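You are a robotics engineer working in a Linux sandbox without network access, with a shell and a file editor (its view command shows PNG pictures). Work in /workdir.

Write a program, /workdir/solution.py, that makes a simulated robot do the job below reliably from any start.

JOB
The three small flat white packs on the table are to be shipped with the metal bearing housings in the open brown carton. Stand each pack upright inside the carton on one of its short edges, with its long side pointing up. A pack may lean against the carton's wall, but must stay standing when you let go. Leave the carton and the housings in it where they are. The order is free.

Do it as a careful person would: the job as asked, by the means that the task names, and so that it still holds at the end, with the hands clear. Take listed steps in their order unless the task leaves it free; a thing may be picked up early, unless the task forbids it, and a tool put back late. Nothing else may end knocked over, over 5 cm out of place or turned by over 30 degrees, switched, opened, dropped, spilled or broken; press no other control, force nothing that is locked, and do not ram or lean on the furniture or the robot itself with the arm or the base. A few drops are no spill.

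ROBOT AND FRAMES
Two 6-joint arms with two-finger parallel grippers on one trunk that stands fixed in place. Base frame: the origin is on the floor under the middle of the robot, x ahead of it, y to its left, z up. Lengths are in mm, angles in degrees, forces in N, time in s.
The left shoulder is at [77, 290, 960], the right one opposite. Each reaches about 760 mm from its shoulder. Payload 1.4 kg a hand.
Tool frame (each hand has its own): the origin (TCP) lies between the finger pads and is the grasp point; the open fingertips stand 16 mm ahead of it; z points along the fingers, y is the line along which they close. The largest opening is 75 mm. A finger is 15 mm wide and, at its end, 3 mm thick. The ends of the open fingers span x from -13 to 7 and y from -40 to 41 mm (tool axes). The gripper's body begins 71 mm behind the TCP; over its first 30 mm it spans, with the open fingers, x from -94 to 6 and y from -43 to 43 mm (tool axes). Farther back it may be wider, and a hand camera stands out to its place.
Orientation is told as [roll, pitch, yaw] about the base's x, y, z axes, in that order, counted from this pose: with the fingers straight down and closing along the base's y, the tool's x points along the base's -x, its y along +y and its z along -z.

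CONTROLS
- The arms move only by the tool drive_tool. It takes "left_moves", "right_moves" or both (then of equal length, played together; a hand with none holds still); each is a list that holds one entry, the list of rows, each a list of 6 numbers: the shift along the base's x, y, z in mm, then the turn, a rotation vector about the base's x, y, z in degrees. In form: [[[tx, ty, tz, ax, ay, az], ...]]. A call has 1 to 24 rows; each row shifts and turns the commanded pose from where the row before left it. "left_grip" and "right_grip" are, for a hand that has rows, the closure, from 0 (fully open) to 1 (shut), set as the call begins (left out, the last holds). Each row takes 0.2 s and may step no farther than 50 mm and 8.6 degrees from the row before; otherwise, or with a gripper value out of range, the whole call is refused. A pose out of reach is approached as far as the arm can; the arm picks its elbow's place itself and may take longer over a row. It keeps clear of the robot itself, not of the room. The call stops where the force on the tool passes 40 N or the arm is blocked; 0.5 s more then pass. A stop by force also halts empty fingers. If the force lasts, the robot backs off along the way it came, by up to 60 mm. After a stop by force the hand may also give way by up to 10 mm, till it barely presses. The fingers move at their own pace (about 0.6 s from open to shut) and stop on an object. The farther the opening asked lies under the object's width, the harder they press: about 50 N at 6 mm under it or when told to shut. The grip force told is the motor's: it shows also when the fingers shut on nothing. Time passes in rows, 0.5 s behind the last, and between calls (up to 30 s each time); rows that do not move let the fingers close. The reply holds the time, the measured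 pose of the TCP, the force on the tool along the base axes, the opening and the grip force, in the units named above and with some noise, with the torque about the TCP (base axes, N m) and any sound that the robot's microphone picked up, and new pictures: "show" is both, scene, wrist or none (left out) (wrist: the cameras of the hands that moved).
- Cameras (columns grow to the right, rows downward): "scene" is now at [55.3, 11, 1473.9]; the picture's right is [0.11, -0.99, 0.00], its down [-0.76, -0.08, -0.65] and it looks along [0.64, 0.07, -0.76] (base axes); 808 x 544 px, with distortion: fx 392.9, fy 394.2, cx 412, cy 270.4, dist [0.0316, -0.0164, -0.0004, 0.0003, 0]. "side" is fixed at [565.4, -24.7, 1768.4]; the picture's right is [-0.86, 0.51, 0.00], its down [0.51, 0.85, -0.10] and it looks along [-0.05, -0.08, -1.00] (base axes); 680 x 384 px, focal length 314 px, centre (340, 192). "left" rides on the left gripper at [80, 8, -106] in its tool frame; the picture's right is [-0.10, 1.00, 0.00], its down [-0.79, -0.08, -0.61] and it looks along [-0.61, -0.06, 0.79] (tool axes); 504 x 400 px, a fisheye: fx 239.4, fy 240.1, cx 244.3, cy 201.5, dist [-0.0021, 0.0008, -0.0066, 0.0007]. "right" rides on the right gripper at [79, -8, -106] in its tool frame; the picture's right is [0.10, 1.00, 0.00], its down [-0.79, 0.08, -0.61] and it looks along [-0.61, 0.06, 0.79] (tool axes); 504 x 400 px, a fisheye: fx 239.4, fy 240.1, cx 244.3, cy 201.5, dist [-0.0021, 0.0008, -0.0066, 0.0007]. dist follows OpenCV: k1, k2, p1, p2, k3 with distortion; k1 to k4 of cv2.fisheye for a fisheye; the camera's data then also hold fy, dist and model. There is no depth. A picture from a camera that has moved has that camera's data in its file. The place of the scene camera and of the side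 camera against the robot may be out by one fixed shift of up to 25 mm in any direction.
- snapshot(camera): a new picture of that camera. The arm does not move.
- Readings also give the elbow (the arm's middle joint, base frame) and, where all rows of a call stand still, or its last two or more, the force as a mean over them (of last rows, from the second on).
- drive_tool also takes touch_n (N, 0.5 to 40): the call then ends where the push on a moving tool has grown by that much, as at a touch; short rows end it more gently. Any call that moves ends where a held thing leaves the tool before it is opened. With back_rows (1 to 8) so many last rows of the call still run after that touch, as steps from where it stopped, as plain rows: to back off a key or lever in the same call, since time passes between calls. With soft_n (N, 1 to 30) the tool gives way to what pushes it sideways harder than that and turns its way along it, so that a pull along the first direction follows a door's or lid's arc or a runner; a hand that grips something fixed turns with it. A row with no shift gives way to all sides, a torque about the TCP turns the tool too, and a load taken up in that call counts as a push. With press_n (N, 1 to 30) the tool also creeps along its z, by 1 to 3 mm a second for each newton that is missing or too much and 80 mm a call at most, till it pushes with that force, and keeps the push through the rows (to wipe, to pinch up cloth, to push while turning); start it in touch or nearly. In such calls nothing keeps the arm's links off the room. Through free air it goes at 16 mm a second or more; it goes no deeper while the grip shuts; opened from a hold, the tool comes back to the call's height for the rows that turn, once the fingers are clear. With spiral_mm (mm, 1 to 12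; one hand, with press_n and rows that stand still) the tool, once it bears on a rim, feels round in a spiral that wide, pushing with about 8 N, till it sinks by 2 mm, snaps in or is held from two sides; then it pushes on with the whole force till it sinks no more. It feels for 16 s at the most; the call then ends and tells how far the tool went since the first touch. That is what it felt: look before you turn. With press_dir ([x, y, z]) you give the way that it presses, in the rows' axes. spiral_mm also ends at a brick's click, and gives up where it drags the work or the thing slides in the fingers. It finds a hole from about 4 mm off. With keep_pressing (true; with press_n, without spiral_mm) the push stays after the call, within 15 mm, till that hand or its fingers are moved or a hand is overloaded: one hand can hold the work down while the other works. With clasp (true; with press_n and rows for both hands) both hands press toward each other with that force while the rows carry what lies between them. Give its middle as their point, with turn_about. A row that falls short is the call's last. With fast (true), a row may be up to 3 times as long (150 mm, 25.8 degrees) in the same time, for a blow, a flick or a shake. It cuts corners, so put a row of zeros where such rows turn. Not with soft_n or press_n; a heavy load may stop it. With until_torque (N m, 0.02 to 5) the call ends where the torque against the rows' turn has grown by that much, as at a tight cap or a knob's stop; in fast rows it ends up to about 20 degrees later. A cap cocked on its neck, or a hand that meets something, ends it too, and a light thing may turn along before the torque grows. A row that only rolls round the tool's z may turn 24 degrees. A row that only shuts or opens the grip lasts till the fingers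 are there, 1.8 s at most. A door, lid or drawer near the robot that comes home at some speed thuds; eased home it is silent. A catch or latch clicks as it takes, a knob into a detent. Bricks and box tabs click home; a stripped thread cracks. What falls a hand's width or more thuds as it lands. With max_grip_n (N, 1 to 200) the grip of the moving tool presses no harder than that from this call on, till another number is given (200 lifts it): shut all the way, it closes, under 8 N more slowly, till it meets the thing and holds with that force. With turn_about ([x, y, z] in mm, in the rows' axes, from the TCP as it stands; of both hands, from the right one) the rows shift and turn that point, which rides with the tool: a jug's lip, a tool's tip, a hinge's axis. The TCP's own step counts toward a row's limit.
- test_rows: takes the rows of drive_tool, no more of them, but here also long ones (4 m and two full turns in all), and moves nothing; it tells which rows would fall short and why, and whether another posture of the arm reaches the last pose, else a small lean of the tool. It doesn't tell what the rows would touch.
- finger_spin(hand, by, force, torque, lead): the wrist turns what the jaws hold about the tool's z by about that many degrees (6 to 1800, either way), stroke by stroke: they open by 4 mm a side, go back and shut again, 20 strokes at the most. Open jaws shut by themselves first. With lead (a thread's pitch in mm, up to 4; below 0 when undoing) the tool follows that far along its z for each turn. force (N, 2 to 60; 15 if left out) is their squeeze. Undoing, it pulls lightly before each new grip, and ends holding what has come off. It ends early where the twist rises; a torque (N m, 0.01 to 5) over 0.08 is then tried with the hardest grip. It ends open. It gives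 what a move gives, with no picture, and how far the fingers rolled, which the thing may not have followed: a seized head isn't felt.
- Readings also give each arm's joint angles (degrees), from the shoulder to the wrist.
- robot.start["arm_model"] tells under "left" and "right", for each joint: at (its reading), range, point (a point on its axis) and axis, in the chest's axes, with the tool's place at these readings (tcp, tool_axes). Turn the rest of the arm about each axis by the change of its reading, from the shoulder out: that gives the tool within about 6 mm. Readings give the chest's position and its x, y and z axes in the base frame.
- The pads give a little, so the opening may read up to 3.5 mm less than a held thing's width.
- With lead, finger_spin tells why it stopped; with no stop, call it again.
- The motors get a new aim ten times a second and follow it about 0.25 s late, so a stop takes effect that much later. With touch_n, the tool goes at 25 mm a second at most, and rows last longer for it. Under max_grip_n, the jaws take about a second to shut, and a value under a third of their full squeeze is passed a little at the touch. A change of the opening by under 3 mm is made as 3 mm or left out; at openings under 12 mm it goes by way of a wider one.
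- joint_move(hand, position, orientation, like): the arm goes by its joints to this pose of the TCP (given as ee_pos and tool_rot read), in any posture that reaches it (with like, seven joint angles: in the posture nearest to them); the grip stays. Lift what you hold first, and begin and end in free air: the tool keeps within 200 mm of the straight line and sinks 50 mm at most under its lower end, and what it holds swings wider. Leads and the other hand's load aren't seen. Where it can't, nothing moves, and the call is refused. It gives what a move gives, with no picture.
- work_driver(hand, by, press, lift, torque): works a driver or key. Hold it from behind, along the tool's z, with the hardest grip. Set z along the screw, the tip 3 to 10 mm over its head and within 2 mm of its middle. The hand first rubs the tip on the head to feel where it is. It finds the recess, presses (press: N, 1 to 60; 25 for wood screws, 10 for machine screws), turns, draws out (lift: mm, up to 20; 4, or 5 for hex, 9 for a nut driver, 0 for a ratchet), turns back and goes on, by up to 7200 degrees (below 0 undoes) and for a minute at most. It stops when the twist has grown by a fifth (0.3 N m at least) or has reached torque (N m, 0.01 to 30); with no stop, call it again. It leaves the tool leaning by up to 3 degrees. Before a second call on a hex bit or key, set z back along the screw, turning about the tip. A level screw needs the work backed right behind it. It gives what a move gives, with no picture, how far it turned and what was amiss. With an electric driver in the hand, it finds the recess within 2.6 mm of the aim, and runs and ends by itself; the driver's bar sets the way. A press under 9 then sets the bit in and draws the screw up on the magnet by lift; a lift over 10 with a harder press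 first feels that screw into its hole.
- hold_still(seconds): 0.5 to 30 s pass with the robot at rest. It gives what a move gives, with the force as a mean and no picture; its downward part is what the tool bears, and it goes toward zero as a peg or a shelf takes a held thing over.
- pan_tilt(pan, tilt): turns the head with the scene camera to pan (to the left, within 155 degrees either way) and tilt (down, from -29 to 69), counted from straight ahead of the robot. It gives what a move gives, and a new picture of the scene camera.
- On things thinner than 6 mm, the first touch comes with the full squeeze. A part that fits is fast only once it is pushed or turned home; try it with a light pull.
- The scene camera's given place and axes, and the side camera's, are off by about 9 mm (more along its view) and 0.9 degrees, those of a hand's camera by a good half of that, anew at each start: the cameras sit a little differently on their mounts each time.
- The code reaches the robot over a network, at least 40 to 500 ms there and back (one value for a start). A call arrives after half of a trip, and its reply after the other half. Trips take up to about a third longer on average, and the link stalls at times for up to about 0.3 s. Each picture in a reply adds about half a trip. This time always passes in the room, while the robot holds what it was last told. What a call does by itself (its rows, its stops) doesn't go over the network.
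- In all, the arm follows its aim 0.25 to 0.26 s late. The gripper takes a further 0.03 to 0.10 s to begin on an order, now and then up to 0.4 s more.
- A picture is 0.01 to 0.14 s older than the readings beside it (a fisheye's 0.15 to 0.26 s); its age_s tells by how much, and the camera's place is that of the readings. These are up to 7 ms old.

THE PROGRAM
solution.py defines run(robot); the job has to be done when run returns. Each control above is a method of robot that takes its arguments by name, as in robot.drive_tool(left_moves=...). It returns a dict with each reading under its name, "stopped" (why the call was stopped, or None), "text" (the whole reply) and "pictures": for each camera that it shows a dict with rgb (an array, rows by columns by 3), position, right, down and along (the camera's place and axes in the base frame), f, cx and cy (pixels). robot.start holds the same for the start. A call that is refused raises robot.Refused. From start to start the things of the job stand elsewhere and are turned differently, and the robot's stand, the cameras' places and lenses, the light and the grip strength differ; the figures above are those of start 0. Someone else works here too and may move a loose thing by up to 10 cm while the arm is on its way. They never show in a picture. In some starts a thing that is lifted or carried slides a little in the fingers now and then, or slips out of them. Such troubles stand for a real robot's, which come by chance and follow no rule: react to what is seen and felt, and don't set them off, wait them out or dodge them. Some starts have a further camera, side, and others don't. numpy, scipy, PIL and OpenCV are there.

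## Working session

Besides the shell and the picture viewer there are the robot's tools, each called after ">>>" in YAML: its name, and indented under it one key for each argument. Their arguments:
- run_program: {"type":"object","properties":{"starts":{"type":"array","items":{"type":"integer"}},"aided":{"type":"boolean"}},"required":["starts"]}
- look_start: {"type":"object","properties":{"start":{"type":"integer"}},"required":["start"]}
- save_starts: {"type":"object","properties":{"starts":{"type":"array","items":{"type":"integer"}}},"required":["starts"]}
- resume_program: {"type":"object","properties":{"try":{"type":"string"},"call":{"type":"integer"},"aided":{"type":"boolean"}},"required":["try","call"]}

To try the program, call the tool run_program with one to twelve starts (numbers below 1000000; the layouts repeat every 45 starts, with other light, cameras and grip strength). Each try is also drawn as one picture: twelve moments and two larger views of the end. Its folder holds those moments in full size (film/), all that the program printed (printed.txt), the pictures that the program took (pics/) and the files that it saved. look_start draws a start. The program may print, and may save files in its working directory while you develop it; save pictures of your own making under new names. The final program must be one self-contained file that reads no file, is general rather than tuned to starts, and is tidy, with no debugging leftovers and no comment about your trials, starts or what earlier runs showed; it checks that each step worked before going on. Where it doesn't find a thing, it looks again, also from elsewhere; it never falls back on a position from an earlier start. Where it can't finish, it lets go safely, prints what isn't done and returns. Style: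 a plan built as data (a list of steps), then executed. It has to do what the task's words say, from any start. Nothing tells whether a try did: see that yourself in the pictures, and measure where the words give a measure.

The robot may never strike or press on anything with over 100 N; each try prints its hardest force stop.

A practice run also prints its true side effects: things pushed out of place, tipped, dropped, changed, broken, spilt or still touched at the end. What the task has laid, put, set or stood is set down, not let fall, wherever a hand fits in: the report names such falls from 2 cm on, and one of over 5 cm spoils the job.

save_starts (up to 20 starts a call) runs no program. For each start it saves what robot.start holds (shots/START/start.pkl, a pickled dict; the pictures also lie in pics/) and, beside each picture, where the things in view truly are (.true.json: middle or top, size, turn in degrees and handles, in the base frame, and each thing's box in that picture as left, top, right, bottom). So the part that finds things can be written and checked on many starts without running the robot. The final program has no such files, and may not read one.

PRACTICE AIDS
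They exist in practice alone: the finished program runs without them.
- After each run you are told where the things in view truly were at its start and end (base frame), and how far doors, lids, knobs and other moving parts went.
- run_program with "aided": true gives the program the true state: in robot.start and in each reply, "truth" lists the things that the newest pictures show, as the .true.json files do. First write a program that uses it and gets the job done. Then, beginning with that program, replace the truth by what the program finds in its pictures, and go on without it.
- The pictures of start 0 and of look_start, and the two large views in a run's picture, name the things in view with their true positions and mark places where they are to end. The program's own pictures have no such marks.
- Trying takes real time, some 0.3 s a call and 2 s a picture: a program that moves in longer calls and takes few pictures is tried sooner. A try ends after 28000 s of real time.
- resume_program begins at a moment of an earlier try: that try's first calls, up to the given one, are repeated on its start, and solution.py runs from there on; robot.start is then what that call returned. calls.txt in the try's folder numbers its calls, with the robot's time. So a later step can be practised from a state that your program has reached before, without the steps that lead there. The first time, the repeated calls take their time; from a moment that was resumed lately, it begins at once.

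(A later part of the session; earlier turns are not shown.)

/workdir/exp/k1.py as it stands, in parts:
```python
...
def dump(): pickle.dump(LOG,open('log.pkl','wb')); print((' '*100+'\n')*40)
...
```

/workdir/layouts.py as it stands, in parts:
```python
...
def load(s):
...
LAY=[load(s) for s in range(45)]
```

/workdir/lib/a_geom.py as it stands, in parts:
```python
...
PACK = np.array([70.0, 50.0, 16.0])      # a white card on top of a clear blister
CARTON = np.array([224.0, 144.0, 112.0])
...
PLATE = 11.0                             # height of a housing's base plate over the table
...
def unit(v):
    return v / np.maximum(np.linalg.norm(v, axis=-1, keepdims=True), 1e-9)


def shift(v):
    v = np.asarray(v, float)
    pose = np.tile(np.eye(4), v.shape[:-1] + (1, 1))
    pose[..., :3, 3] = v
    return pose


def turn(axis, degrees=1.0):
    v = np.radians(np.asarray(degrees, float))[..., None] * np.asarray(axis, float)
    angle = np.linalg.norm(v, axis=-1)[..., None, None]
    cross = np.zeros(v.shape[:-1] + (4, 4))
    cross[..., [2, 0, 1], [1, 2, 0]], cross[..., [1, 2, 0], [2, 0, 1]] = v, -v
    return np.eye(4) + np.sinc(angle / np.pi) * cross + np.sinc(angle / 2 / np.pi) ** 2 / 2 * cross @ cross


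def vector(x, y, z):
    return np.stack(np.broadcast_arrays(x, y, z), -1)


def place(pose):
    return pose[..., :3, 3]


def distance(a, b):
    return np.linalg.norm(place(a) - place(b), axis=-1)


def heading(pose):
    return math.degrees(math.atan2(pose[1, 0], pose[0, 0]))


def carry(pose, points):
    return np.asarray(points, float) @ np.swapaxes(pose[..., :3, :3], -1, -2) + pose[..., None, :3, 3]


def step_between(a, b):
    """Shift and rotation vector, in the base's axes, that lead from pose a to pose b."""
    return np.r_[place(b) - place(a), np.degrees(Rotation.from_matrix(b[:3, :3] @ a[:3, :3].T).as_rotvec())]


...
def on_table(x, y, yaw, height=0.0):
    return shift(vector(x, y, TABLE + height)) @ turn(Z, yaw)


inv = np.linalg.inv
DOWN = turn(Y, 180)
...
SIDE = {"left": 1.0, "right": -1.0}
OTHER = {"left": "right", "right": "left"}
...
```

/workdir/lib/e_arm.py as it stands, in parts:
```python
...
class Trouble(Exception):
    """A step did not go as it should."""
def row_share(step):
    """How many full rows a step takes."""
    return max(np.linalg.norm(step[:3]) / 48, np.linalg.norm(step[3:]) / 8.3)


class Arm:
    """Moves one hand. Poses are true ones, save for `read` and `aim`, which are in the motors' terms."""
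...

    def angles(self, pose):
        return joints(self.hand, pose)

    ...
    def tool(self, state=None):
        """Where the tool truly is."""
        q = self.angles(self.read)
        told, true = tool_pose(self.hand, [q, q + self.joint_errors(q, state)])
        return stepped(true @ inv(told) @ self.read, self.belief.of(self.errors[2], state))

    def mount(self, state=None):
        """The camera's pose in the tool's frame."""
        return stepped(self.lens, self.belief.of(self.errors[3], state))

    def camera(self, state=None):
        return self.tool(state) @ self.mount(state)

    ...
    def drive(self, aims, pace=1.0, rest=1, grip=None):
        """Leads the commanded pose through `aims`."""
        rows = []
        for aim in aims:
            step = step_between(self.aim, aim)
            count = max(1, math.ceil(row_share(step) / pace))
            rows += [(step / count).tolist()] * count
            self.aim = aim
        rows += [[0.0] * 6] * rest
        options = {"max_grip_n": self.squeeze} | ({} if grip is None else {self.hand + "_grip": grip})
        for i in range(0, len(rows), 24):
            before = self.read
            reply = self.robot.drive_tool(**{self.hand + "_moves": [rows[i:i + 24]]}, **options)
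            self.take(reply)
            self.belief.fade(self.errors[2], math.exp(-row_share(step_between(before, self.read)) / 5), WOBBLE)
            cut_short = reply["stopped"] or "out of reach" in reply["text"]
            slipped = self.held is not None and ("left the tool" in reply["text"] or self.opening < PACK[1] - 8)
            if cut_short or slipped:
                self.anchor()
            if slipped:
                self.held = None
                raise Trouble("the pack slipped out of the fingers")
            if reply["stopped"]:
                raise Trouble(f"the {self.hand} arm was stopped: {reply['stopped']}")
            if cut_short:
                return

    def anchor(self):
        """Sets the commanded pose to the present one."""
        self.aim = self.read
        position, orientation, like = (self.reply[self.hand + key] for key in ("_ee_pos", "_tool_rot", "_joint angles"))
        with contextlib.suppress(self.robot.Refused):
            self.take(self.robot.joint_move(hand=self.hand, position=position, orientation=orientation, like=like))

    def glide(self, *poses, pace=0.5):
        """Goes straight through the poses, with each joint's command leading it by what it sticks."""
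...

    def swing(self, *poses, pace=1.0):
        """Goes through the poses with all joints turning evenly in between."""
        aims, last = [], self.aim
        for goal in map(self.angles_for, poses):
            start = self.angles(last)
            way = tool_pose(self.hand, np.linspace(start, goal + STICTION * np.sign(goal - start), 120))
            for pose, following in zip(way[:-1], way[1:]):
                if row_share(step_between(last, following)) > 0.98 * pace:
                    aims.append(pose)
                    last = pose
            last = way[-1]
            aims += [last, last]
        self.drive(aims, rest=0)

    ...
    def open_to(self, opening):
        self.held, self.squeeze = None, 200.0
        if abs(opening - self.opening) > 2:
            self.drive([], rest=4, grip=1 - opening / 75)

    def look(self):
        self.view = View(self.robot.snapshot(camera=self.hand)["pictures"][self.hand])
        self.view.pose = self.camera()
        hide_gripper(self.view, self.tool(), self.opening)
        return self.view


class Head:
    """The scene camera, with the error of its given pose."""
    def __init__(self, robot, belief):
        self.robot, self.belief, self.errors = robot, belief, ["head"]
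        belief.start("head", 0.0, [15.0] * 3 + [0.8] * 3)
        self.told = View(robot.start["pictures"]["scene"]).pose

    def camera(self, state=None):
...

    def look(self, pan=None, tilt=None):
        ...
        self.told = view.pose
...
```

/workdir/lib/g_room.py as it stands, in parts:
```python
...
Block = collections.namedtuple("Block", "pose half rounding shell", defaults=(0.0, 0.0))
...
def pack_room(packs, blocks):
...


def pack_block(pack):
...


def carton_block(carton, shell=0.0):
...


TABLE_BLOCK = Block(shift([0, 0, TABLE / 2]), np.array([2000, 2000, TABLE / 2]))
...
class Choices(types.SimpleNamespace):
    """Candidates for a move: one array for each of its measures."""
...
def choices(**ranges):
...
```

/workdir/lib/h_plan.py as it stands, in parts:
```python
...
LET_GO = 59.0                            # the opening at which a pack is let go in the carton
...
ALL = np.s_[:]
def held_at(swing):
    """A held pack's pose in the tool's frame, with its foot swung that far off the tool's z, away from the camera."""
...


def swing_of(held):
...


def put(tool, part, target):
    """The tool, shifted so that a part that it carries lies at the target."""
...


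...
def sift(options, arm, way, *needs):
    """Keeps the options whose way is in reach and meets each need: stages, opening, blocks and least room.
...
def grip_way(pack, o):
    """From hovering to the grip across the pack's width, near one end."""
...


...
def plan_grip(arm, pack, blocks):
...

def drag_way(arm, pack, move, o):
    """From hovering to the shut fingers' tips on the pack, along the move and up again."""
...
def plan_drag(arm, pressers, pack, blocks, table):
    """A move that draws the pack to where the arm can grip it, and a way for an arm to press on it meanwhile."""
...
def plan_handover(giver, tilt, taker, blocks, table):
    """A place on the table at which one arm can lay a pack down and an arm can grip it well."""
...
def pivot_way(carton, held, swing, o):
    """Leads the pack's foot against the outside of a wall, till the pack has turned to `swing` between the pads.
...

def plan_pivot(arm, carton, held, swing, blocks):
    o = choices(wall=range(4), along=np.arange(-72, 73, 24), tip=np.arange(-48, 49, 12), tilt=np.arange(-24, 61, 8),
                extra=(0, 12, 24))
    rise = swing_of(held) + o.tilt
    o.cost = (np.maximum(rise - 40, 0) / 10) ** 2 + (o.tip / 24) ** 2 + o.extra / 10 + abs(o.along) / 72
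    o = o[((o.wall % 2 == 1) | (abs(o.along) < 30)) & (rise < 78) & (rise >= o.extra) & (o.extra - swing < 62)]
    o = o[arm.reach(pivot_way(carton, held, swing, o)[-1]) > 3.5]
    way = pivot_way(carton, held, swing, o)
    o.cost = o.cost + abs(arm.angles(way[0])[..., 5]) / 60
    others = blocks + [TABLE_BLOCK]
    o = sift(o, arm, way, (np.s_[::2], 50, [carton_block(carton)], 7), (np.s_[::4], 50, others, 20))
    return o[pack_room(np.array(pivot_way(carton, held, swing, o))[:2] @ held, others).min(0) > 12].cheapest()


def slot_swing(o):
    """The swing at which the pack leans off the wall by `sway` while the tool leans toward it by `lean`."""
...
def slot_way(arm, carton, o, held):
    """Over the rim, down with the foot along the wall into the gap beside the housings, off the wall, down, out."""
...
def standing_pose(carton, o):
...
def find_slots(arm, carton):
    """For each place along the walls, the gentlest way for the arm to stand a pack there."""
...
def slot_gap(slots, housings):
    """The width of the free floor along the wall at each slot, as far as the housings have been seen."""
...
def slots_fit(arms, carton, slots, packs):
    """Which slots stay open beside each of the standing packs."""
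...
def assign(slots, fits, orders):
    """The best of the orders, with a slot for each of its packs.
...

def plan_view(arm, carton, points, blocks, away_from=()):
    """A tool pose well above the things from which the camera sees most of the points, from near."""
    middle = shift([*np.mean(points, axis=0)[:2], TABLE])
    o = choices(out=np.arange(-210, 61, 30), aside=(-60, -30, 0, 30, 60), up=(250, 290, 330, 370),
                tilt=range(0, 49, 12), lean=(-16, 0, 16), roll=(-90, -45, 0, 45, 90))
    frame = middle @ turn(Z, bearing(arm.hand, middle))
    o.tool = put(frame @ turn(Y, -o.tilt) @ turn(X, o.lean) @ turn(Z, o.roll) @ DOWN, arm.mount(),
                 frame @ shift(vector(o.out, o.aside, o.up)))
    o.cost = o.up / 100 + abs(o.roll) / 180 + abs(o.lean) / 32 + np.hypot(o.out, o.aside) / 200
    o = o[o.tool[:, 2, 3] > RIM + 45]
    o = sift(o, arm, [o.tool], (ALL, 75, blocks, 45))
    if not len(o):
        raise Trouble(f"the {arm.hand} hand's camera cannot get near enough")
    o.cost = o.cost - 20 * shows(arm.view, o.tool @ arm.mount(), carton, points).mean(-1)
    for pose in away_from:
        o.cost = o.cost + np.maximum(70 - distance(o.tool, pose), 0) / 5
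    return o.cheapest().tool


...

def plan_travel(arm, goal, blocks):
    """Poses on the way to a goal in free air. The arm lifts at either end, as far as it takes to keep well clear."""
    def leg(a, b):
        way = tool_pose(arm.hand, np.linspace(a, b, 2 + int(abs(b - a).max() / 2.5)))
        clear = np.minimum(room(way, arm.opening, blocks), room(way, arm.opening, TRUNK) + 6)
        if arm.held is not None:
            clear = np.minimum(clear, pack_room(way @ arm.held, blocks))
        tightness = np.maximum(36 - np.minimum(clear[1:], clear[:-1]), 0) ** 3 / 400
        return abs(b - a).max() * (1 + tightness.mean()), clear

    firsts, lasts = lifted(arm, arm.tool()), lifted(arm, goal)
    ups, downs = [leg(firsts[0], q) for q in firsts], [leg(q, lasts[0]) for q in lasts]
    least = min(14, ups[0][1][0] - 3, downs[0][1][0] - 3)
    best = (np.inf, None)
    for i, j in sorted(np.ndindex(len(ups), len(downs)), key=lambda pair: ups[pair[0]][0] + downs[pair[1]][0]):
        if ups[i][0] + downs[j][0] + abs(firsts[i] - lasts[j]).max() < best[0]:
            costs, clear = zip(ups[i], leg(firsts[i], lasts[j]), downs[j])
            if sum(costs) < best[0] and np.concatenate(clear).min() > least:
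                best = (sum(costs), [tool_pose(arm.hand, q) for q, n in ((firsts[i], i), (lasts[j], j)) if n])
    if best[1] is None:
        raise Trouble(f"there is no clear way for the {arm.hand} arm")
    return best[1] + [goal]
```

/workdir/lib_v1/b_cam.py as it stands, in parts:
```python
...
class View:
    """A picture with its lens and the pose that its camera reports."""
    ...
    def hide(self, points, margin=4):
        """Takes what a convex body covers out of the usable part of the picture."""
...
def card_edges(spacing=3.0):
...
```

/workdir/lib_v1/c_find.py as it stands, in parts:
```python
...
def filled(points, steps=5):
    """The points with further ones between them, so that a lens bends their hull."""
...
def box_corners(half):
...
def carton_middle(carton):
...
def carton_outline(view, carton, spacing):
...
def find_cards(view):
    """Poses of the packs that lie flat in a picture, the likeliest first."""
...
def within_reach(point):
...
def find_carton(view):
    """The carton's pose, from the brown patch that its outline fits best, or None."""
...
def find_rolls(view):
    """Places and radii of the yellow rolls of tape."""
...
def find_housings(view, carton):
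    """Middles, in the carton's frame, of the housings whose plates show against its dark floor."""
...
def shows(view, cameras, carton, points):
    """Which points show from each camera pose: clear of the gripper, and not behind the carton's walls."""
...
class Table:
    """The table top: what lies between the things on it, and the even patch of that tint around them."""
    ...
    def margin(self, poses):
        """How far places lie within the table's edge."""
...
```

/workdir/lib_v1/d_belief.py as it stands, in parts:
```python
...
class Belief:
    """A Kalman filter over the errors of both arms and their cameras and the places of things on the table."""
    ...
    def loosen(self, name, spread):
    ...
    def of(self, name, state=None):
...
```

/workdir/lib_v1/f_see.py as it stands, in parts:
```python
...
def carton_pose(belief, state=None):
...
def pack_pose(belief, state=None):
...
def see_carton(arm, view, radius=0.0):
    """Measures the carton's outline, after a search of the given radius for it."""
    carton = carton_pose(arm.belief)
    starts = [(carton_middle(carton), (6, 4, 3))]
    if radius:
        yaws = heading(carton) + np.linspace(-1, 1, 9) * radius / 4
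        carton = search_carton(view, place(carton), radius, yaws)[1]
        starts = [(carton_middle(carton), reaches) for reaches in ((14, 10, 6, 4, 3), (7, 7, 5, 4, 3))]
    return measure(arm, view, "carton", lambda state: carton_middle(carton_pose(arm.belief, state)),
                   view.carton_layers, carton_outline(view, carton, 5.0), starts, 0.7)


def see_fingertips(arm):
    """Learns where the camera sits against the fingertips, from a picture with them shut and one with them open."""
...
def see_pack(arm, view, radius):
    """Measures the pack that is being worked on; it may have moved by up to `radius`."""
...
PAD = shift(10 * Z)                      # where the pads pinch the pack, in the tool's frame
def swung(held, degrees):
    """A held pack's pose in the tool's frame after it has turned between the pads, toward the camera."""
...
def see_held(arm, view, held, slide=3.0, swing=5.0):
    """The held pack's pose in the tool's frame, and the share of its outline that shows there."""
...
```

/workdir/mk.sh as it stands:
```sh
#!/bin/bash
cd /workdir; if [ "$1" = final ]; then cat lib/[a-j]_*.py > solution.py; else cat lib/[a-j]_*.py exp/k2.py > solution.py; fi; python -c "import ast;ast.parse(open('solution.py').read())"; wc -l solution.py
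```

```bash
cd /workdir && python - <<'E'
def sub(f,a,b):
    s=open(f).read(); assert s.count(a)==1,(f,a,s.count(a))
    open(f,'w').write(s.replace(a,b))
f='lib/h_plan.py'
sub(f,'def plan_pivot(arm, carton, held, swing, blocks):','def plan_pivot(arm, carton, held, swing, blocks, table):')
sub(f,'''    o.cost = o.cost + abs(arm.angles(way[0])[..., 5]) / 60
''','''    o.cost = o.cost + abs(arm.angles(way[0])[..., 5]) / 60 + 4 * (table.margin(way[0] @ held) < 20)
''')
sub(f,'def plan_travel(arm, goal, blocks):','def plan_travel(arm, goal, blocks, table):')
sub(f,'''    """Poses on the way to a goal in free air. The arm lifts at either end, as far as it takes to keep well clear."""''',
'''    """Poses on the way to a goal in free air.

    The arm lifts at either end, as far as it takes to keep well clear, and carries a pack over the table if it can."""''')
sub(f,'''        if arm.held is not None:
            clear = np.minimum(clear, pack_room(way @ arm.held, blocks))
        tightness = np.maximum(36 - np.minimum(clear[1:], clear[:-1]), 0) ** 3 / 400
        return abs(b - a).max() * (1 + tightness.mean()), clear
''','''        astray = 0
        if arm.held is not None:
            clear = np.minimum(clear, pack_room(way @ arm.held, blocks))
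            astray = 3 * np.mean(table.margin(way @ arm.held) < 20)
        tightness = np.maximum(36 - np.minimum(clear[1:], clear[:-1]), 0) ** 3 / 400
        return abs(b - a).max() * (1 + astray + tightness.mean()), clear
''')
sub(f,'def plan_view(arm, carton, points, blocks, away_from=()):','def plan_view(arm, carton, points, blocks, away_from=(), facing=Z):')
sub(f,'''    o = choices(out=np.arange(-210, 61, 30), aside=(-60, -30, 0, 30, 60), up=(250, 290, 330, 370),''','''    o = choices(out=np.arange(-210, 91, 30), aside=(-100, -50, 0, 50, 100), up=(250, 290, 330, 370),''')
sub(f,'''    o.cost = o.cost - 20 * shows(arm.view, o.tool @ arm.mount(), carton, points).mean(-1)
''','''    cameras = o.tool @ arm.mount()
    slant = unit(place(cameras) - np.mean(points, axis=0)) @ facing
    o.cost = o.cost - 20 * shows(arm.view, cameras, carton, points).mean(-1) - 10 * np.minimum(slant, 0.4)
''')
sub(f,'''    o = sift(o, arm, [o.tool], (ALL, 75, blocks, 45))
''','''    o = sift(o, arm, [o.tool], (ALL, 75, blocks, 45))
    if arm.held is not None:
        o = o[pack_room(o.tool @ arm.held, blocks) > 35]
''')
f='lib/f_see.py'
sub(f,"view.carton_layers, carton_outline(view, carton, 5.0), starts, 0.7)","view.carton_layers, carton_outline(view, carton, 5.0), starts, 0.7 if radius else 0.6)")
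E
cat > lib/i_job.py <<'E'


# ----------------------------------------------------------------------------- the steps of the job

PACKS = 3
LIGHT_GRIP, FIRM_GRIP = 5.0, 9.0         # N; in the light one a pack can turn between the pads
HOME = {hand: shift([260, 450 * side, 1000]) @ DOWN for hand, side in SIDE.items()}


class Job:
    """What is known of the table, and the steps that work on it. A step raises Trouble unless it has worked."""

    def __init__(self, robot):
        self.belief = Belief()
        self.head = Head(robot, self.belief)
        self.arms = {hand: Arm(robot, hand, self.belief) for hand in SIDE}
        self.lying = {}                  # poses of the packs on the table, by number
        self.standing = []               # poses of the packs in the carton, in its frame
        self.housings = []
        self.mistakes = []               # what looked like a pack from afar, and not from near
        self.rolls = []
        self.table = None

    @property
    def carton(self):
        return carton_pose(self.belief)

    def beside_carton(self, *but):
        packs = [pack_block(pack) for number, pack in self.lying.items() if number not in but]
        return packs + [Block(on_table(*middle, 0, 24), 24 * Z, radius) for middle, radius in self.rolls]

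    def blocks(self, *but):
        return self.beside_carton(*but) + ([] if self.table is None else [carton_block(self.carton)])

    def loaded(self):
        """The arm that holds a pack, if any."""
        return next((arm for arm in self.arms.values() if arm.held is not None), None)

    def hide_carton(self, view):
        view.hide(carry(carton_middle(self.carton), filled(box_corners(CARTON / 2))), 2)

    # ---- moving about

    def travel(self, arm, goal):
        for _ in range(2):
            arm.way_out = []
            arm.swing(*plan_travel(arm, goal, self.blocks() + [TABLE_BLOCK], self.table))
            if distance(arm.tool(), goal) < 20:
                arm.settle(goal, within=6)
                return
            arm.anchor()
        arm.fail("did not get where it should", goal)

    def back_out(self, arm):
        way, arm.way_out = arm.way_out, []
        if way:
            arm.glide(*way)

    def park(self, arm):
        self.back_out(arm)
        if arm.held is None and distance(arm.tool(), HOME[arm.hand]) > 60:
            self.travel(arm, HOME[arm.hand])

    def make_way(self, arm):
        self.park(self.arms[OTHER[arm.hand]])

    # ---- looking

    def survey(self):
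        """Finds the carton, the packs and what else is on the table, with the head turned several ways if need be."""
        for arm in self.arms.values():
            self.park(arm)
        if self.loaded():
            self.belief.loosen("carton", [30, 30, 8])
            self.measure_carton(self.loaded(), 110)
            return
        wanted = PACKS - len(self.standing)
        cards, view = [], None
        for gaze in ((), (0, 55), (-25, 52), (25, 52), (0, 42)):
            picture = self.head.look(*gaze)
            if not self.place_carton(picture):
                continue
            view = picture
            self.hide_carton(view)
            for card in find_cards(view):
                if within_reach(place(card)) and all(distance(card, other) > 35 for other in cards):
                    cards.append(card)
            if sum(not self.doubts(card) for card in cards) >= wanted:
                break
        if view is None:
            raise Trouble("the carton is not to be seen")
        self.lying = dict(enumerate(sorted(cards, key=self.doubts)[:wanted]))
        self.rolls = find_rolls(view)
        things = np.vstack([carry(self.carton, box_corners(CARTON / 2))] + [place(p) for p in self.lying.values()])
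        self.table = self.table or Table(view, things)

    def doubts(self, card):
        """How many reasons there are to think that a white patch is no pack."""
        return sum(distance(card, other) < 35 for other in self.mistakes) + (distance(card, self.carton) > 450)

    def place_carton(self, view):
        if "carton" in self.belief.slots and see_carton(self.head, view):
            return True
        carton = find_carton(view)
        if carton is None:
            return False
        known = heading(self.carton) if "carton" in self.belief.slots else 0.0
        self.belief.start("carton", [*place(carton)[:2], known + (heading(carton) - known + 90) % 180 - 90], [30, 30, 5])
        see_carton(self.head, view, 14)
        return True

    def measure_carton(self, arm, radius):
        """Measures the carton from two places, and returns the poses from which it has looked."""
        outline = carry(carton_middle(self.carton), filled(box_corners(CARTON / 2)[1::2], 3))
        seen, tried = 0, []
        while seen < 2 and len(tried) < 5:
            tried.append(plan_view(arm, self.carton, outline, [carton_block(shift(25 * Z) @ self.carton)], tried))
            self.travel(arm, tried[-1])
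            seen += see_carton(arm, arm.look(), 25 if seen else radius) > 0
        if not seen:
            raise Trouble(f"the {arm.hand} hand's camera does not find the carton")
        return tried

    def orient(self, arm):
        """Learns from the carton how far the arm is from its readings, and where the housings lie."""
        if arm.oriented:
            return
        self.make_way(arm)
        arm.open_to(75)
        arm.look()
        tried = self.measure_carton(arm, 70)
        arm.oriented = True
        floor = carry(self.carton, vector(*np.mgrid[-95:96:19, -55:56:22].reshape(2, -1), PLATE))
        for middle in find_housings(self.look_into_carton(arm, floor, tried), self.carton):
            if all(np.linalg.norm(middle - other) > 20 for other in self.housings):
                self.housings.append(middle)

    def look_into_carton(self, arm, points, away_from=(), facing=Z):
        self.travel(arm, plan_view(arm, self.carton, points, self.blocks(), away_from, facing))
        view = arm.look()
        see_carton(arm, view) or see_carton(arm, view, 20)
        return view

    def sight_pack(self, arm, number, radius):
        """Measures a lying pack from the hand's camera; it has to be within `radius` of where it is expected."""
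        view = arm.look()
        self.hide_carton(view)
        if not see_pack(arm, view, radius):
            self.mistakes.append(self.lying[number])
            arm.fail("does not see the pack where it was")
        self.lying[number] = pack_pose(self.belief)
        return self.lying[number]

    def approach(self, arm, number, hover):
        """Goes to a pose over a pack, and measures the pack and, if need be, the fingertips."""
        self.travel(arm, hover)
        self.belief.start("pack", [*place(self.lying[number])[:2], heading(self.lying[number])], [12, 12, 6])
        pack = self.sight_pack(arm, number, 110)
        arm.knows_tips = arm.knows_tips or see_fingertips(arm)
        return pack

    def sight_held(self, arm):
        """Measures the pack in the fingers and the carton, and tells whether the carton was where it should be."""
        view = arm.look()
        for swings in ((0, -10, 10), (-20, 20, -32, 32)):
            held, share = max((see_held(arm, view, swung(arm.held, swing)) for swing in swings), key=lambda f: f[1])
            if share > 0.6:
                arm.held = held if swing_of(held) < 28 else arm.held
                break
        return see_carton(arm, view) or see_carton(arm, view, 20)

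    # ---- handling

    def drag(self, taker, number):
        """Draws a pack over the table to where an arm can grip it."""
        plan = plan_drag(taker, self.pressers(taker), self.lying[number], self.blocks(number), self.table)
        if not plan:
            raise Trouble("there is no way to draw the pack nearer")
        arm = plan.arm
        self.make_way(arm)
        arm.open_to(75)
        goal = place(self.lying[number]) + plan.move
        expected = self.lying[number]
        pack = self.approach(arm, number, drag_way(arm, expected, plan.move, plan.press)[0])
        if distance(pack, expected) > 30:
            raise Trouble("the pack has been moved")
        arm.open_to(0)
        way = drag_way(arm, pack, goal - place(pack), plan.press)
        arm.way_out = [way[0]]
        for up in (22, 3):
            arm.glide(shift(up * Z) @ way[1])
            arm.settle(shift(up * Z) @ way[1], 2)
        arm.drive([shift(-10 * Z) @ arm.aim], pace=0.1)
        start, pressing = arm.tool(), arm.aim
        arm.way_out = [way[-1]]
        arm.drive([shift(place(way[4]) - place(way[1])) @ pressing], pace=0.14)
        self.lying[number] = shift((place(arm.tool()) - place(start)) * [1, 1, 0]) @ pack
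        self.back_out(arm)
        arm.open_to(75)
        self.belief.start("pack", [*place(self.lying[number])[:2], heading(pack)], [12, 12, 6])
        self.sight_pack(arm, number, 45)

    def pressers(self, taker):
        return taker, self.arms[OTHER[taker.hand]]

    def grip(self, arm, number):
        """Takes a pack across its width, near one end, and lifts it."""
        self.make_way(arm)
        arm.open_to(75)
        for attempt in range(4):
            plan = plan_grip(arm, self.lying[number], self.blocks(number))
            if not plan:
                raise Trouble("there is no way to grip the pack")
            hover = grip_way(self.lying[number], plan)[0]
            if attempt and row_share(step_between(arm.tool(), hover)) < 1.0:
                break
            self.approach(arm, number, hover)
        arm.way_out = [hover]
        for stage in (1, 2):
            pose = grip_way(self.lying[number], plan)[stage]
            arm.glide(pose)
            arm.settle(pose, 3)
            self.sight_pack(arm, number, 20)
        pack = self.lying[number]
        pose = grip_way(pack, plan)[-1]
        arm.glide(shift(1.5 * Z) @ pose, pace=0.25)
        if arm.settle(pose) > 5:
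            arm.fail("does not get down to the pack", pose)
        arm.squeeze = LIGHT_GRIP
        arm.drive([], rest=8, grip=1)
        if abs(arm.opening - PACK[1]) > 4:
            arm.open_to(75)
            arm.fail("missed the pack")
        held = inv(arm.tool()) @ pack @ turn(Z, plan.end)
        arm.held, arm.squeeze = put(held_at(swing_of(held)), np.eye(4), shift(place(held) * [1, 0, 1])), FIRM_GRIP
        del self.lying[number]
        arm.way_out = [shift(30 * Z) @ pose]
        self.back_out(arm)

    def hand_over(self, arm, taker, number):
        """Lays the held pack down where an arm can grip it well."""
        tilt = min(90 - swing_of(arm.held), 48)
        plan = plan_handover(arm, tilt, taker, self.blocks(), self.table)
        if not plan:
            raise Trouble("there is no place to lay the pack down")
        way = grip_way(plan.pack, types.SimpleNamespace(end=0, lean=0, tilt=tilt))
        pose = plan.pack @ inv(swung(arm.held, swing_of(arm.held) + tilt - 90))
        self.travel(arm, shift(35 * Z) @ pose)
        arm.way_out = way[2::-1]
        arm.glide(shift(3 * Z) @ pose, pace=0.25)
        arm.settle(pose, 2)
        arm.open_to(75)
        self.lying[number] = plan.pack
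        self.back_out(arm)

    def pivot(self, arm, swing):
        """Turns the held pack between the pads, against the carton's outside, till it hangs as the slot needs."""
        for _ in range(3):
            if swing_of(arm.held) < swing + 3:
                return
            plan = plan_pivot(arm, self.carton, arm.held, swing - 2, self.beside_carton(), self.table)
            if not plan:
                raise Trouble("there is no place to turn the pack upright")
            self.travel(arm, pivot_way(self.carton, arm.held, swing - 2, plan)[0])
            if not self.sight_held(arm):
                arm.fail("does not see the carton where it was")
            way = pivot_way(self.carton, arm.held, swing - 2, plan)
            arm.way_out, arm.squeeze = way[-2:], LIGHT_GRIP
            for poses in (way[1:3], way[3:5], way[5:7]):
                arm.glide(*poses, pace=0.4)
                arm.settle(poses[-1], 3)
            arm.held, arm.squeeze = swung(arm.held, swing_of(arm.held) - swing + 2), FIRM_GRIP
            self.back_out(arm)
            self.sight_held(arm)
        arm.fail("cannot turn the pack between its pads")

    def lower(self, arm, slot):
        """Lets the pack down along the wall into the gap beside the housings, and lets go once it is down."""
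        self.travel(arm, slot_way(arm, self.carton, slot, arm.held)[0])
        if not self.sight_held(arm):
            arm.fail("does not see the carton where it was")
        if swing_of(arm.held) > slot_swing(slot) + 8:
            raise Trouble("the pack has turned in the fingers")
        way = slot_way(arm, self.carton, slot, arm.held)
        arm.way_out = way[2::-1]
        arm.glide(*way[1:4], pace=0.4)
        arm.settle(way[3], 2)
        see_carton(arm, arm.look())
        arm.held = swung(arm.held, min(swing_of(arm.held) - slot_swing(slot), 0))
        way = slot_way(arm, self.carton, slot, arm.held)
        arm.way_out = way[3::-1]
        for pose, leeway in zip(way[4:8], (5, 5, 5, 9)):
            arm.glide(pose, pace=0.2)
            arm.settle(pose, 1.5, 2)
            if place(arm.tool())[2] - place(pose)[2] > leeway:
                arm.fail("cannot get the pack down to the carton's floor")
        arm.open_to(LET_GO)
        arm.way_out = [way[8], way[1], way[0]]
        self.standing.append(standing_pose(np.eye(4), slot))
        self.back_out(arm)

    def check(self, arm):
        arm.open_to(75)
        arm.look()
        pose = self.carton @ self.standing[-1]
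        self.look_into_carton(arm, carry(pose, card_edges(8)[0]), facing=pose[:3, 2])
E
cat > lib/j_run.py <<'E'


# ----------------------------------------------------------------------------- the plan

Step = collections.namedtuple("Step", "what action arguments")
HANDOVER, NO_WAY = 22.0, 100.0           # costs
IN_HAND = PACKS                          # the number of a pack that is held while the plan is made
ROUNDS = 12


def grip_step(job, arm, number):
    return Step(f"grip the pack with the {arm.hand} hand", job.grip, (arm, number))


def handover_steps(job, giver, taker, number):
    return [Step(f"lay the pack down for the {taker.hand} hand", job.hand_over, (giver, taker, number)),
            grip_step(job, taker, number)]


def routes(job, number, gone):
    """For each hand, what it costs to get a pack well into it once the packs `gone` are away, and the steps."""
    found = {hand: (NO_WAY, []) for hand in SIDE}
    if number == IN_HAND:
        arm = job.loaded()
        found[arm.hand] = (0.0, [])
        if swing_of(arm.held) < 15:
            return found
        if not plan_pivot(arm, job.carton, arm.held, -20, job.beside_carton(), job.table):
            found[arm.hand] = (HANDOVER, handover_steps(job, arm, arm, number))
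        found[OTHER[arm.hand]] = (HANDOVER, handover_steps(job, arm, job.arms[OTHER[arm.hand]], number))
        return found
    pack, blocks = job.lying[number], job.blocks(number, *gone)
    for hand, arm in job.arms.items():
        grip = plan_grip(arm, pack, blocks)
        found[hand] = (grip.cost if grip else NO_WAY, [grip_step(job, arm, number)])
        drag = found[hand][0] > 9 and plan_drag(arm, job.pressers(arm), pack, blocks, job.table)
        if drag and drag.cost < found[hand][0]:
            found[hand] = (drag.cost, [Step("draw the pack nearer", job.drag, (arm, number))] + found[hand][1])
    for hand, other in OTHER.items():
        cost, steps = found[other]
        if cost + HANDOVER < found[hand][0]:
            found[hand] = (cost + HANDOVER, steps + handover_steps(job, job.arms[other], job.arms[hand], number))
    return found


def open_slots(job):
    """The places at which either hand can still stand a pack; tight ones cost more."""
    carton = job.carton
    left, right = (vars(find_slots(arm, carton)) for arm in job.arms.values())
    slots = Choices(**{name: np.concatenate([left[name], right[name]]) for name in left})
    slots.cost = slots.cost + (20 - slot_gap(slots, job.housings)) ** 2 + 2 * (slots.wall % 2 == 0)
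    return slots[slots_fit(job.arms, carton, slots, [carton @ pack for pack in job.standing]).all(0)]


def plan_packs(job):
    """The steps that stand the packs which are left, in the order and at the places that are easiest."""
    route = functools.cache(lambda number, gone: routes(job, number, gone))
    first = (IN_HAND,) if job.loaded() else ()
    orders = {order: [route(number, frozenset(order[:n])) for n, number in enumerate(order)]
              for order in (first + rest for rest in itertools.permutations(job.lying))}
    slots = open_slots(job)
    order, slots = assign(slots, slots_fit(job.arms, job.carton, slots, standing_pose(job.carton, slots)),
                          {order: [[way[hand][0] for hand in SIDE] for way in ways] for order, ways in orders.items()})
    if not order:
        raise Trouble("there is no place left in the carton that a hand can reach")
    plan = []
    for way, slot in zip(orders[order], slots):
        arm = job.arms[slot.hand]
        plan += way[slot.hand][1] + [Step("turn the pack upright", job.pivot, (arm, slot_swing(slot))),
                                     Step("stand the pack in the carton", job.lower, (arm, slot)),
                                     Step("check that the pack stands", job.check, (arm,))]
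    return plan


def execute(plan):
    for step in plan:
        print(step.what)
        step.action(*step.arguments)


def run(robot):
    job = Job(robot)
    survey = Step("survey the table", job.survey, ())
    execute([survey] + [Step(f"orient the {hand} arm", job.orient, (arm,)) for hand, arm in job.arms.items()])
    for _ in range(ROUNDS):
        try:
            execute([survey])
            if not job.lying and not job.loaded():
                break
            execute(plan_packs(job))
        except Trouble as trouble:
            print("trouble:", trouble)
    for arm in job.arms.values():
        job.park(arm)
E
python - <<'E'
def sub(f,a,b):
    s=open(f).read(); assert s.count(a)==1,(f,a,s.count(a))
    open(f,'w').write(s.replace(a,b))
f='/workdir/lib/e_arm.py'
sub(f,'''    def angles(self, pose):''','''    def fail(self, how, pose=None):
        """Notes the pose as one to keep away from, and ends the step."""
        self.setbacks.append(self.tool() if pose is None else pose)
        raise Trouble(f"the {self.hand} hand {how}")

    def angles(self, pose):''')
sub(f,'''raise Trouble(f"the {self.hand} arm was stopped: {reply['stopped']}")''','''self.fail(f"was stopped: {reply['stopped']}")''')
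sub(f,'''    def swing(self, *poses, pace=1.0):
        """Goes through the poses with all joints turning evenly in between."""
        aims, last = [], self.aim
''','''    def swing(self, *poses):
        """Goes through the poses with all joints turning evenly in between."""
        aims, last, pace = [], self.aim, 1.0 if self.held is None else 0.7
''')
sub(f,'''        self.robot, self.belief, self.errors = robot, belief, ["head"]
''','''        self.robot, self.belief, self.errors, self.held = robot, belief, ["head"], None
''')
f='/workdir/lib/f_see.py'
sub(f,'''    carton = carton_pose(arm.belief)
    starts = [(carton_middle(carton), (6, 4, 3))]
''','''    if arm.held is not None:
        view.hide(carry(arm.tool() @ arm.held, box_corners(PACK / 2)))
    carton = carton_pose(arm.belief)
    starts = [(carton_middle(carton), (6, 4, 3))]
''')
E
cat > exp/k2.py <<'E'


import pickle,sys,traceback,builtins
np.set_printoptions(precision=1,suppress=True,linewidth=200)
LOG=[]; OUT=[]; JOB=[]
def print(*a,**k): OUT.append(' '.join(str(x) for x in a))
class Spy:
    def __init__(s,robot): s.r=robot; s.start=robot.start; s.shot=None; s.t=0; s.n=0; s.truth={}
    def __getattr__(s,n):
        f=getattr(s.r,n)
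        if n=='Refused': return f
        def g(**k):
            r=f(**k); s.n+=1; s.t=r.get('time_s',s.t)
            if r.get('pictures'):
                s.shot=r
                for t in r.get('truth') or []:
                    if t['name']=='open carton': s.truth['c']=t
            if n in ('drive_tool','joint_move'):
                odd=[l for l in r['text'].split('\n') if not l.startswith(('left_','right_','time_s','chest','head pan')) and 'allow a turn' not in l and l.strip()]
                if odd: print('    TEXT',s.n,' | '.join(odd)[:200])
            return r
        return g
def true_carton(robot):
    c=robot.truth['c']; Ct=on_table(*c['centre'][:2],c['yaw'])
    return Ct@turn(Z,180) if abs((heading(JOB[0].carton)-c['yaw']+180)%360-180)>90 else Ct
def truth_text(robot,pose):
    ps=[t for t in (robot.shot.get('truth') or []) if t['name']=='blister pack']
    e=place(inv(JOB[0].carton)@pose); s=f" est(c) {e}"
    if not ps or 'c' not in robot.truth: return s
    p=min(ps,key=lambda t:np.linalg.norm(np.array(t['centre'])-place(pose))); t=place(inv(true_carton(robot))@shift(p['centre']))
    return s+f" true-est {t-e} tilt {p['tilt']}"
def wrap(name,after):
    f=globals()[name]
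    def g(*a,**k):
        r=f(*a,**k); after(r,*a); return r
    globals()[name]=g
def entry(eye,tag):
    j=JOB[0]; B=j.belief
    e=dict(tag=tag,pic=eye.robot.shot['pictures'][getattr(eye,'hand','scene')],truth=eye.robot.shot.get('truth'),cam=eye.camera(),carton=j.carton if 'carton' in B.slots else None,standing=list(j.standing),step=STEP[0])
    if hasattr(eye,'hand'): e.update(tool=eye.tool(),opening=eye.opening,mount=eye.mount(),held=eye.held,hand=eye.hand)
    if LOG and LOG[-1]['pic'] is e['pic']: e['tag']=LOG[-1]['tag']+' '+tag if tag not in LOG[-1]['tag'] else LOG[-1]['tag']; LOG[-1]={**LOG[-1],**e}
    else: LOG.append(e)
    return LOG[-1]
def a_carton(r,eye,view,*a):
    entry(eye,'c'); s=f"  [{len(LOG)-1}] carton {r:.2f} {a or ''} {eye.belief.of('carton')}"
    if getattr(eye,'held',None) is not None: s+=f" swing {swing_of(eye.held):.1f} pinch {place(inv(eye.held)@PAD)}"+truth_text(eye.robot,eye.tool()@eye.held)
    elif STEP[0]=='check': s+=truth_text(eye.robot,JOB[0].carton@JOB[0].standing[-1])
    print(s)
def a_pack(r,arm,view,*a):
    e=entry(arm,'p'); e['pack']=pack_pose(arm.belief); print(f"  [{len(LOG)-1}] pack {r:.2f} {arm.belief.of('pack')}"+truth_text(arm.robot,e['pack']))
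HELD=[]
def a_held(r,arm,view,*a):
    entry(arm,'h'); HELD.append(f"{r[1]:.2f}:{swing_of(r[0]):.0f}")
wrap('see_carton',a_carton); wrap('see_pack',a_pack); wrap('see_held',a_held)
_sh=Job.sight_held
def sight_held(s,arm):
    b=swing_of(arm.held); HELD.clear(); r=_sh(s,arm); OUT[-1]+=f" (was {b:.0f}; {' '.join(HELD)})"; return r
Job.sight_held=sight_held
wrap('see_fingertips',lambda r,arm:print('  tips',r,arm.belief.of(arm.errors[3])))
wrap('find_housings',lambda r,*a:print('  housings',[tuple(int(v) for v in x) for x in r]))
def short(r): return r and ' '.join(f"{k}={round(float(v),1) if isinstance(v,(int,float,np.number)) else place(v) if np.ndim(v)==2 else getattr(v,'hand',v)}" for k,v in vars(r).items())
for nm in ('plan_pivot','plan_handover','plan_drag','plan_grip'): wrap(nm,lambda r,*a,nm=nm:STEP[0]!='plan' and print('  ',nm,short(r)))
_settle=Arm.settle
def settle(s,pose,*a,**k):
    n=s.robot.n; r=_settle(s,pose,*a,**k); fn=sys._getframe(1).f_code.co_name
    if fn=='lower' or r>4: print(f"    {fn} #{s.robot.n} n{s.robot.n-n} off {step_between(pose,s.tool())[:3]} F {s.force} w {s.opening}")
    return r
Arm.settle=settle
STEP=['']
def execute(plan):
    for step in plan:
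        STEP[0]=step.action.__name__
        print(f"#{JOB[0].head.robot.n} t{JOB[0].head.robot.t}",step.what,*[short(a) if hasattr(a,'cost') else getattr(a,'hand',a) for a in step.arguments])
        step.action(*step.arguments)
    STEP[0]='plan'
_init=Job.__init__
def init(s,robot): JOB.append(s); _init(s,robot)
Job.__init__=init
_run=run
def run(robot):
    spy=Spy(robot)
    try: _run(spy)
    except Exception: print(traceback.format_exc()); print('trouble: CRASH')
    finally:
        if 'truth' in robot.start:
            spy.pan_tilt(pan=0,tilt=52); seen={}
            for l in LOG[-8:]+[dict(truth=spy.shot.get('truth'))]:
                for t in l['truth'] or []:
                    if t['name']=='blister pack' and l.get('held') is None: seen[tuple(t['centre'])]=t
            print('done',[f"{place(inv(true_carton(spy))@shift(c)).round()} {t['tilt']}" for c,t in seen.items() if abs(place(inv(true_carton(spy))@shift(c))[1])<72 and abs(place(inv(true_carton(spy))@shift(c))[0])<112])
        pickle.dump(LOG,open('log.pkl','wb')); open('log.txt','w').write('\n'.join(OUT)+'\n')
        builtins.print('\n'.join(l[:130] for l in OUT if l.lower().startswith(('trouble','not done','done'))))
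E
./mk.sh
cat > t15.py <<'E'
from dev import *
from layouts import LAY
import time
def job(k):
    l=LAY[k]; st=pickle.load(open(f'shots/{k}/start.pkl','rb')); j=Job(types.SimpleNamespace(start=st))
    j.belief.start('carton',l['carton'],[1,1,1]); j.lying={i:on_table(*p,8) for i,p in enumerate(l['packs'])}; j.rolls=[(t_,50) for t_ in l['tape']]
    v=View(st['pictures']['scene']); j.hide_carton(v)
    j.table=Table(v,np.vstack([carry(j.carton,box_corners(CARTON/2))]+[place(p) for p in j.lying.values()])); return j
def go(j,arm,a,b,held):
    arm.held=held; arm.opening=75 if held is None else 50; arm.read=a
    try: w=plan_travel(arm,b,j.blocks()+[TABLE_BLOCK],j.table); return '.'*(len(w)-1)
    except Trouble: return '!!!'
    finally: arm.held=None
if __name__=='__main__':
  for k in map(int,sys.argv[1:]):
    j=job(k); t=time.time(); P=plan_packs(j); s=f'{k} {time.time()-t:.0f}s '; t=time.time()
    for st in P:
      try:
        n=st.action.__name__; a=st.arguments
        if n=='drag':
            d=plan_drag(a[0],j.pressers(a[0]),j.lying[a[1]],j.blocks(a[1]),j.table); s+=f' D{d.arm.hand[0]}{np.linalg.norm(d.move):.0f}'; j.lying[a[1]]=shift(d.move)@j.lying[a[1]]
        if n=='grip':
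            g=plan_grip(a[0],j.lying[a[1]],j.blocks(a[1])); w=grip_way(j.lying[a[1]],g); s+=' '+go(j,a[0],HOME[a[0].hand],w[0],None)+f'G{a[0].hand[0]}{g.tilt}'; b=90-g.tilt; del j.lying[a[1]]; at=shift(30*Z)@w[-1]
        if n=='hand_over':
            h=plan_handover(a[0],min(90-b,48),a[1],j.blocks(),j.table); s+=f' H{place(h.pack)[:2]}'; j.lying[a[2]]=h.pack
        if n=='pivot':
            pv=plan_pivot(a[0],j.carton,held_at(b),a[1]-2,j.beside_carton(),j.table); w=pivot_way(j.carton,held_at(b),a[1]-2,pv); s+=' '+go(j,a[0],at,w[0],held_at(b))+f'P{round(pv.cost)}'; at=w[-1]; b=a[1]-2
        if n=='lower': s+=' '+go(j,a[0],at,slot_way(a[0],j.carton,a[1],held_at(b))[0],held_at(b))+f'L{a[1].cost:.0f} |'
      except AttributeError as e: s+=f' NO-{n}'; break
    print(s,f'{time.time()-t:.0f}s',flush=True)
E
python t15.py $(seq 0 22) > v/p1.txt 2>&1 & python t15.py $(seq 23 44) > v/p2.txt 2>&1; wait; cat v/p1.txt v/p2.txt
```

```text
1637 solution.py
0 2s  Gr44 ..P3 ..L16 | Dl155 Gl44 ..P4 ..L16 | Dl170 ..Gr44 ..P3 .L12 | 1s
1 3s  Gl32 .P3 ..L3 | Dl95 Gl44 .P1 ..L1 | Dr200 Gr40 .P1 ..L1 | 1s
2 2s  Gr44 .P1 .L1 | ..Gr44 ..P1 ..L0 | Dl65 Gl40 ..P2 ..L1 | 1s
3 3s  Gl32 .P2 .L2 | Dr80 Gr44 ..P1 ..L1 | Dl110 Gl44 ..P0 ..L1 | 1s
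4 3s  .Gl40 ..P1 .L2 | Gl24 ..P12 .L0 | Dl80 .Gl36 ..P5 .L0 | 1s
5 2s  Gr44 .P2 ..L1 | .Gl44 ..P5 .L0 | Gl32 ..P6 .L2 | 2s
6 1s  Gl44 ..P3 .L25 | Gl44 ..P3 .L25 | Dl65 Gl44 .P3 ..L30 | 1s
7 2s  Gl44 ..P2 .L9 | Dl80 Gl44 ..P3 .L6 | Dr110 .Gl44 ..P3 .L6 | 1s
8 3s  Gl44 .P2 .L1 | .Gr40 ..P1 ..L1 | Dr80 Gr44 .P1 ..L0 | 1s
9 2s  Gr44 ..P5 .L3 | Gl44 .P2 ..L1 | Gl44 .P2 ..L1 | 2s
10 2s  Gl44 .P2 ..L8 | Gl44 .P2 ..L11 | Gr44 ..P0 ..L2 | 1s
11 2s  Gl44 ..P2 ..L4 | Dr80 Gr44 ..P1 .L1 | Dl230 Gl36 .P3 ..L6 | 1s
12 2s  Gl44 ..P2 ..L0 | Gl36 .P4 .L1 | Gr44 .P2 .L1 | 1s
13 1s  Gr36 .P6 .L31 | Gl24 .P13 .L14 | Dl65 Gl44 ..P3 ..L23 | 1s
14 2s  Gl36 .P6 ..L1 | Gr32 ..P5 .L1 | Dl80 Gl44 ..P4 ..L1 | 2s
15 2s  Gl44 ..P1 ..L1 | .Gl28 ..P2 .L1 | Gl20 .P10 ..L3 | 1s
16 2s  Dr50 Gr36 ..P2 ..L4 | Dl200 Gl44 H[490.  30.] Gr44 ..P1 ..L4 | Dl215 Gl44 H[490.  30.] Gr44 ..P1 ..L6 | 1s
17 3s  Gr44 .P1 ..L0 | Gl44 ..P2 ..L0 | .Gr28 ..P3 .L0 | 1s
18 2s  Gr44 .P3 ..L1 | ..Gr40 ..P4 .L1 | Gl44 ..P1 ..L3 | 1s
19 3s  Gr44 ..P1 .L0 | Gl44 .P4 .L1 | Dr35 .Gr44 ..P1 ..L0 | 2s
20 2s  Gr44 ..P1 ..L4 | Gl32 P7 .L6 | Dl170 .Gr44 ..P1 ..L6 | 1s
21 2s  .Gl48 ..P1 .L2 | Gl32 .P2 .L1 | Dl140 Gl44 ..P1 ..L3 | 1s
22 2s  Gl44 ..P1 .L2 | Gl28 .P3 .L0 | NO-grip 1s
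23 2s  .Gr0 NO-pivot 0s
24 2s  Gr44 .P1 ..L1 | Gl44 ..P1 .L1 | Gl36 .P2 .L1 | 1s
25 2s  .Gr44 ..P0 .L1 | Gl44 .P1 .L1 | .Gr44 ..P0 .L1 | 1s
26 2s  Gr44 ..P1 .L2 | Gl32 .P4 .L3 | Dl185 Gl32 ..P4 ..L1 | 1s
27 2s  Gr44 ..P4 ..L1 | Gl44 .P3 ..L6 | Gl44 ..P3 .L4 | 1s
28 2s  Gr44 ..P5 .L0 | Gl44 ..P1 .L0 | Gl44 .P1 ..L2 | 2s
29 2s  Gl44 ..P0 .L0 | .Gl28 ..P2 .L1 | Gl28 .P2 .L0 | 1s
30 1s  Gl44 ..P4 .L10 | Gr44 .P2 ..L16 | Dl230 Gl36 .P7 ..L10 | 1s
31 2s  Gr48 ..P1 ..L6 | Dl125 .Gr44 ..P2 .L14 | Dl215 Gl44 H[ 460. -120.] Gr44 ..P3 .L8 | 1s
32 2s  Gr44 ..P1 ..L1 | Gl28 ..P6 ..L3 | NO-grip 1s
33 2s  Gr44 ..P5 .L1 | Gl32 ..P6 ..L3 | NO-grip 2s
34 2s  Gr44 .P1 ..L1 | Gl44 ..P0 .L1 | Gl40 ..P0 .L1 | 1s
35 2s  Gr44 ..P1 ..L4 | Gl32 .P8 .L8 | Dr230 .Gr40 .P2 ..L2 | 1s
36 2s  Gr44 ..P2 ..L1 | Gl44 ..P2 ..L6 | .Gr44 .P2 .L1 | 1s
37 2s  Gr44 ..P1 .L1 | Gl44 ..P1 ..L2 | Gl44 ..P1 ..L1 | 1s
38 2s  Gl44 ..P5 .L4 | Gr12 NO-pivot 1s
39 2s  Gl28 ..P2 ..L0 | Gr44 .P2 ..L6 | NO-grip 1s
40 2s  Gr44 ..P1 ..L6 | .Gr44 ..P1 ..L4 | Dl170 .Gr44 ..P1 ..L6 | 1s
41 2s  Gl44 .P2 ..L1 | Gr44 .P1 ..L1 | Dl50 Gl44 .P2 ..L0 | 1s
42 2s  Gr44 ..P5 ..L2 | Gl44 ..P1 ..L3 | Gl44 .P1 ..L1 | 1s
43 2s  Gr44 .P1 ..L1 | Gl44 .P2 ..L0 | Gl16 NO-pivot 1s
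44 3s  Gl44 ..P2 .L0 | Gr40 .P2 ..L3 | Dl155 Gr44 ..P1 ..L1 | 1s
```

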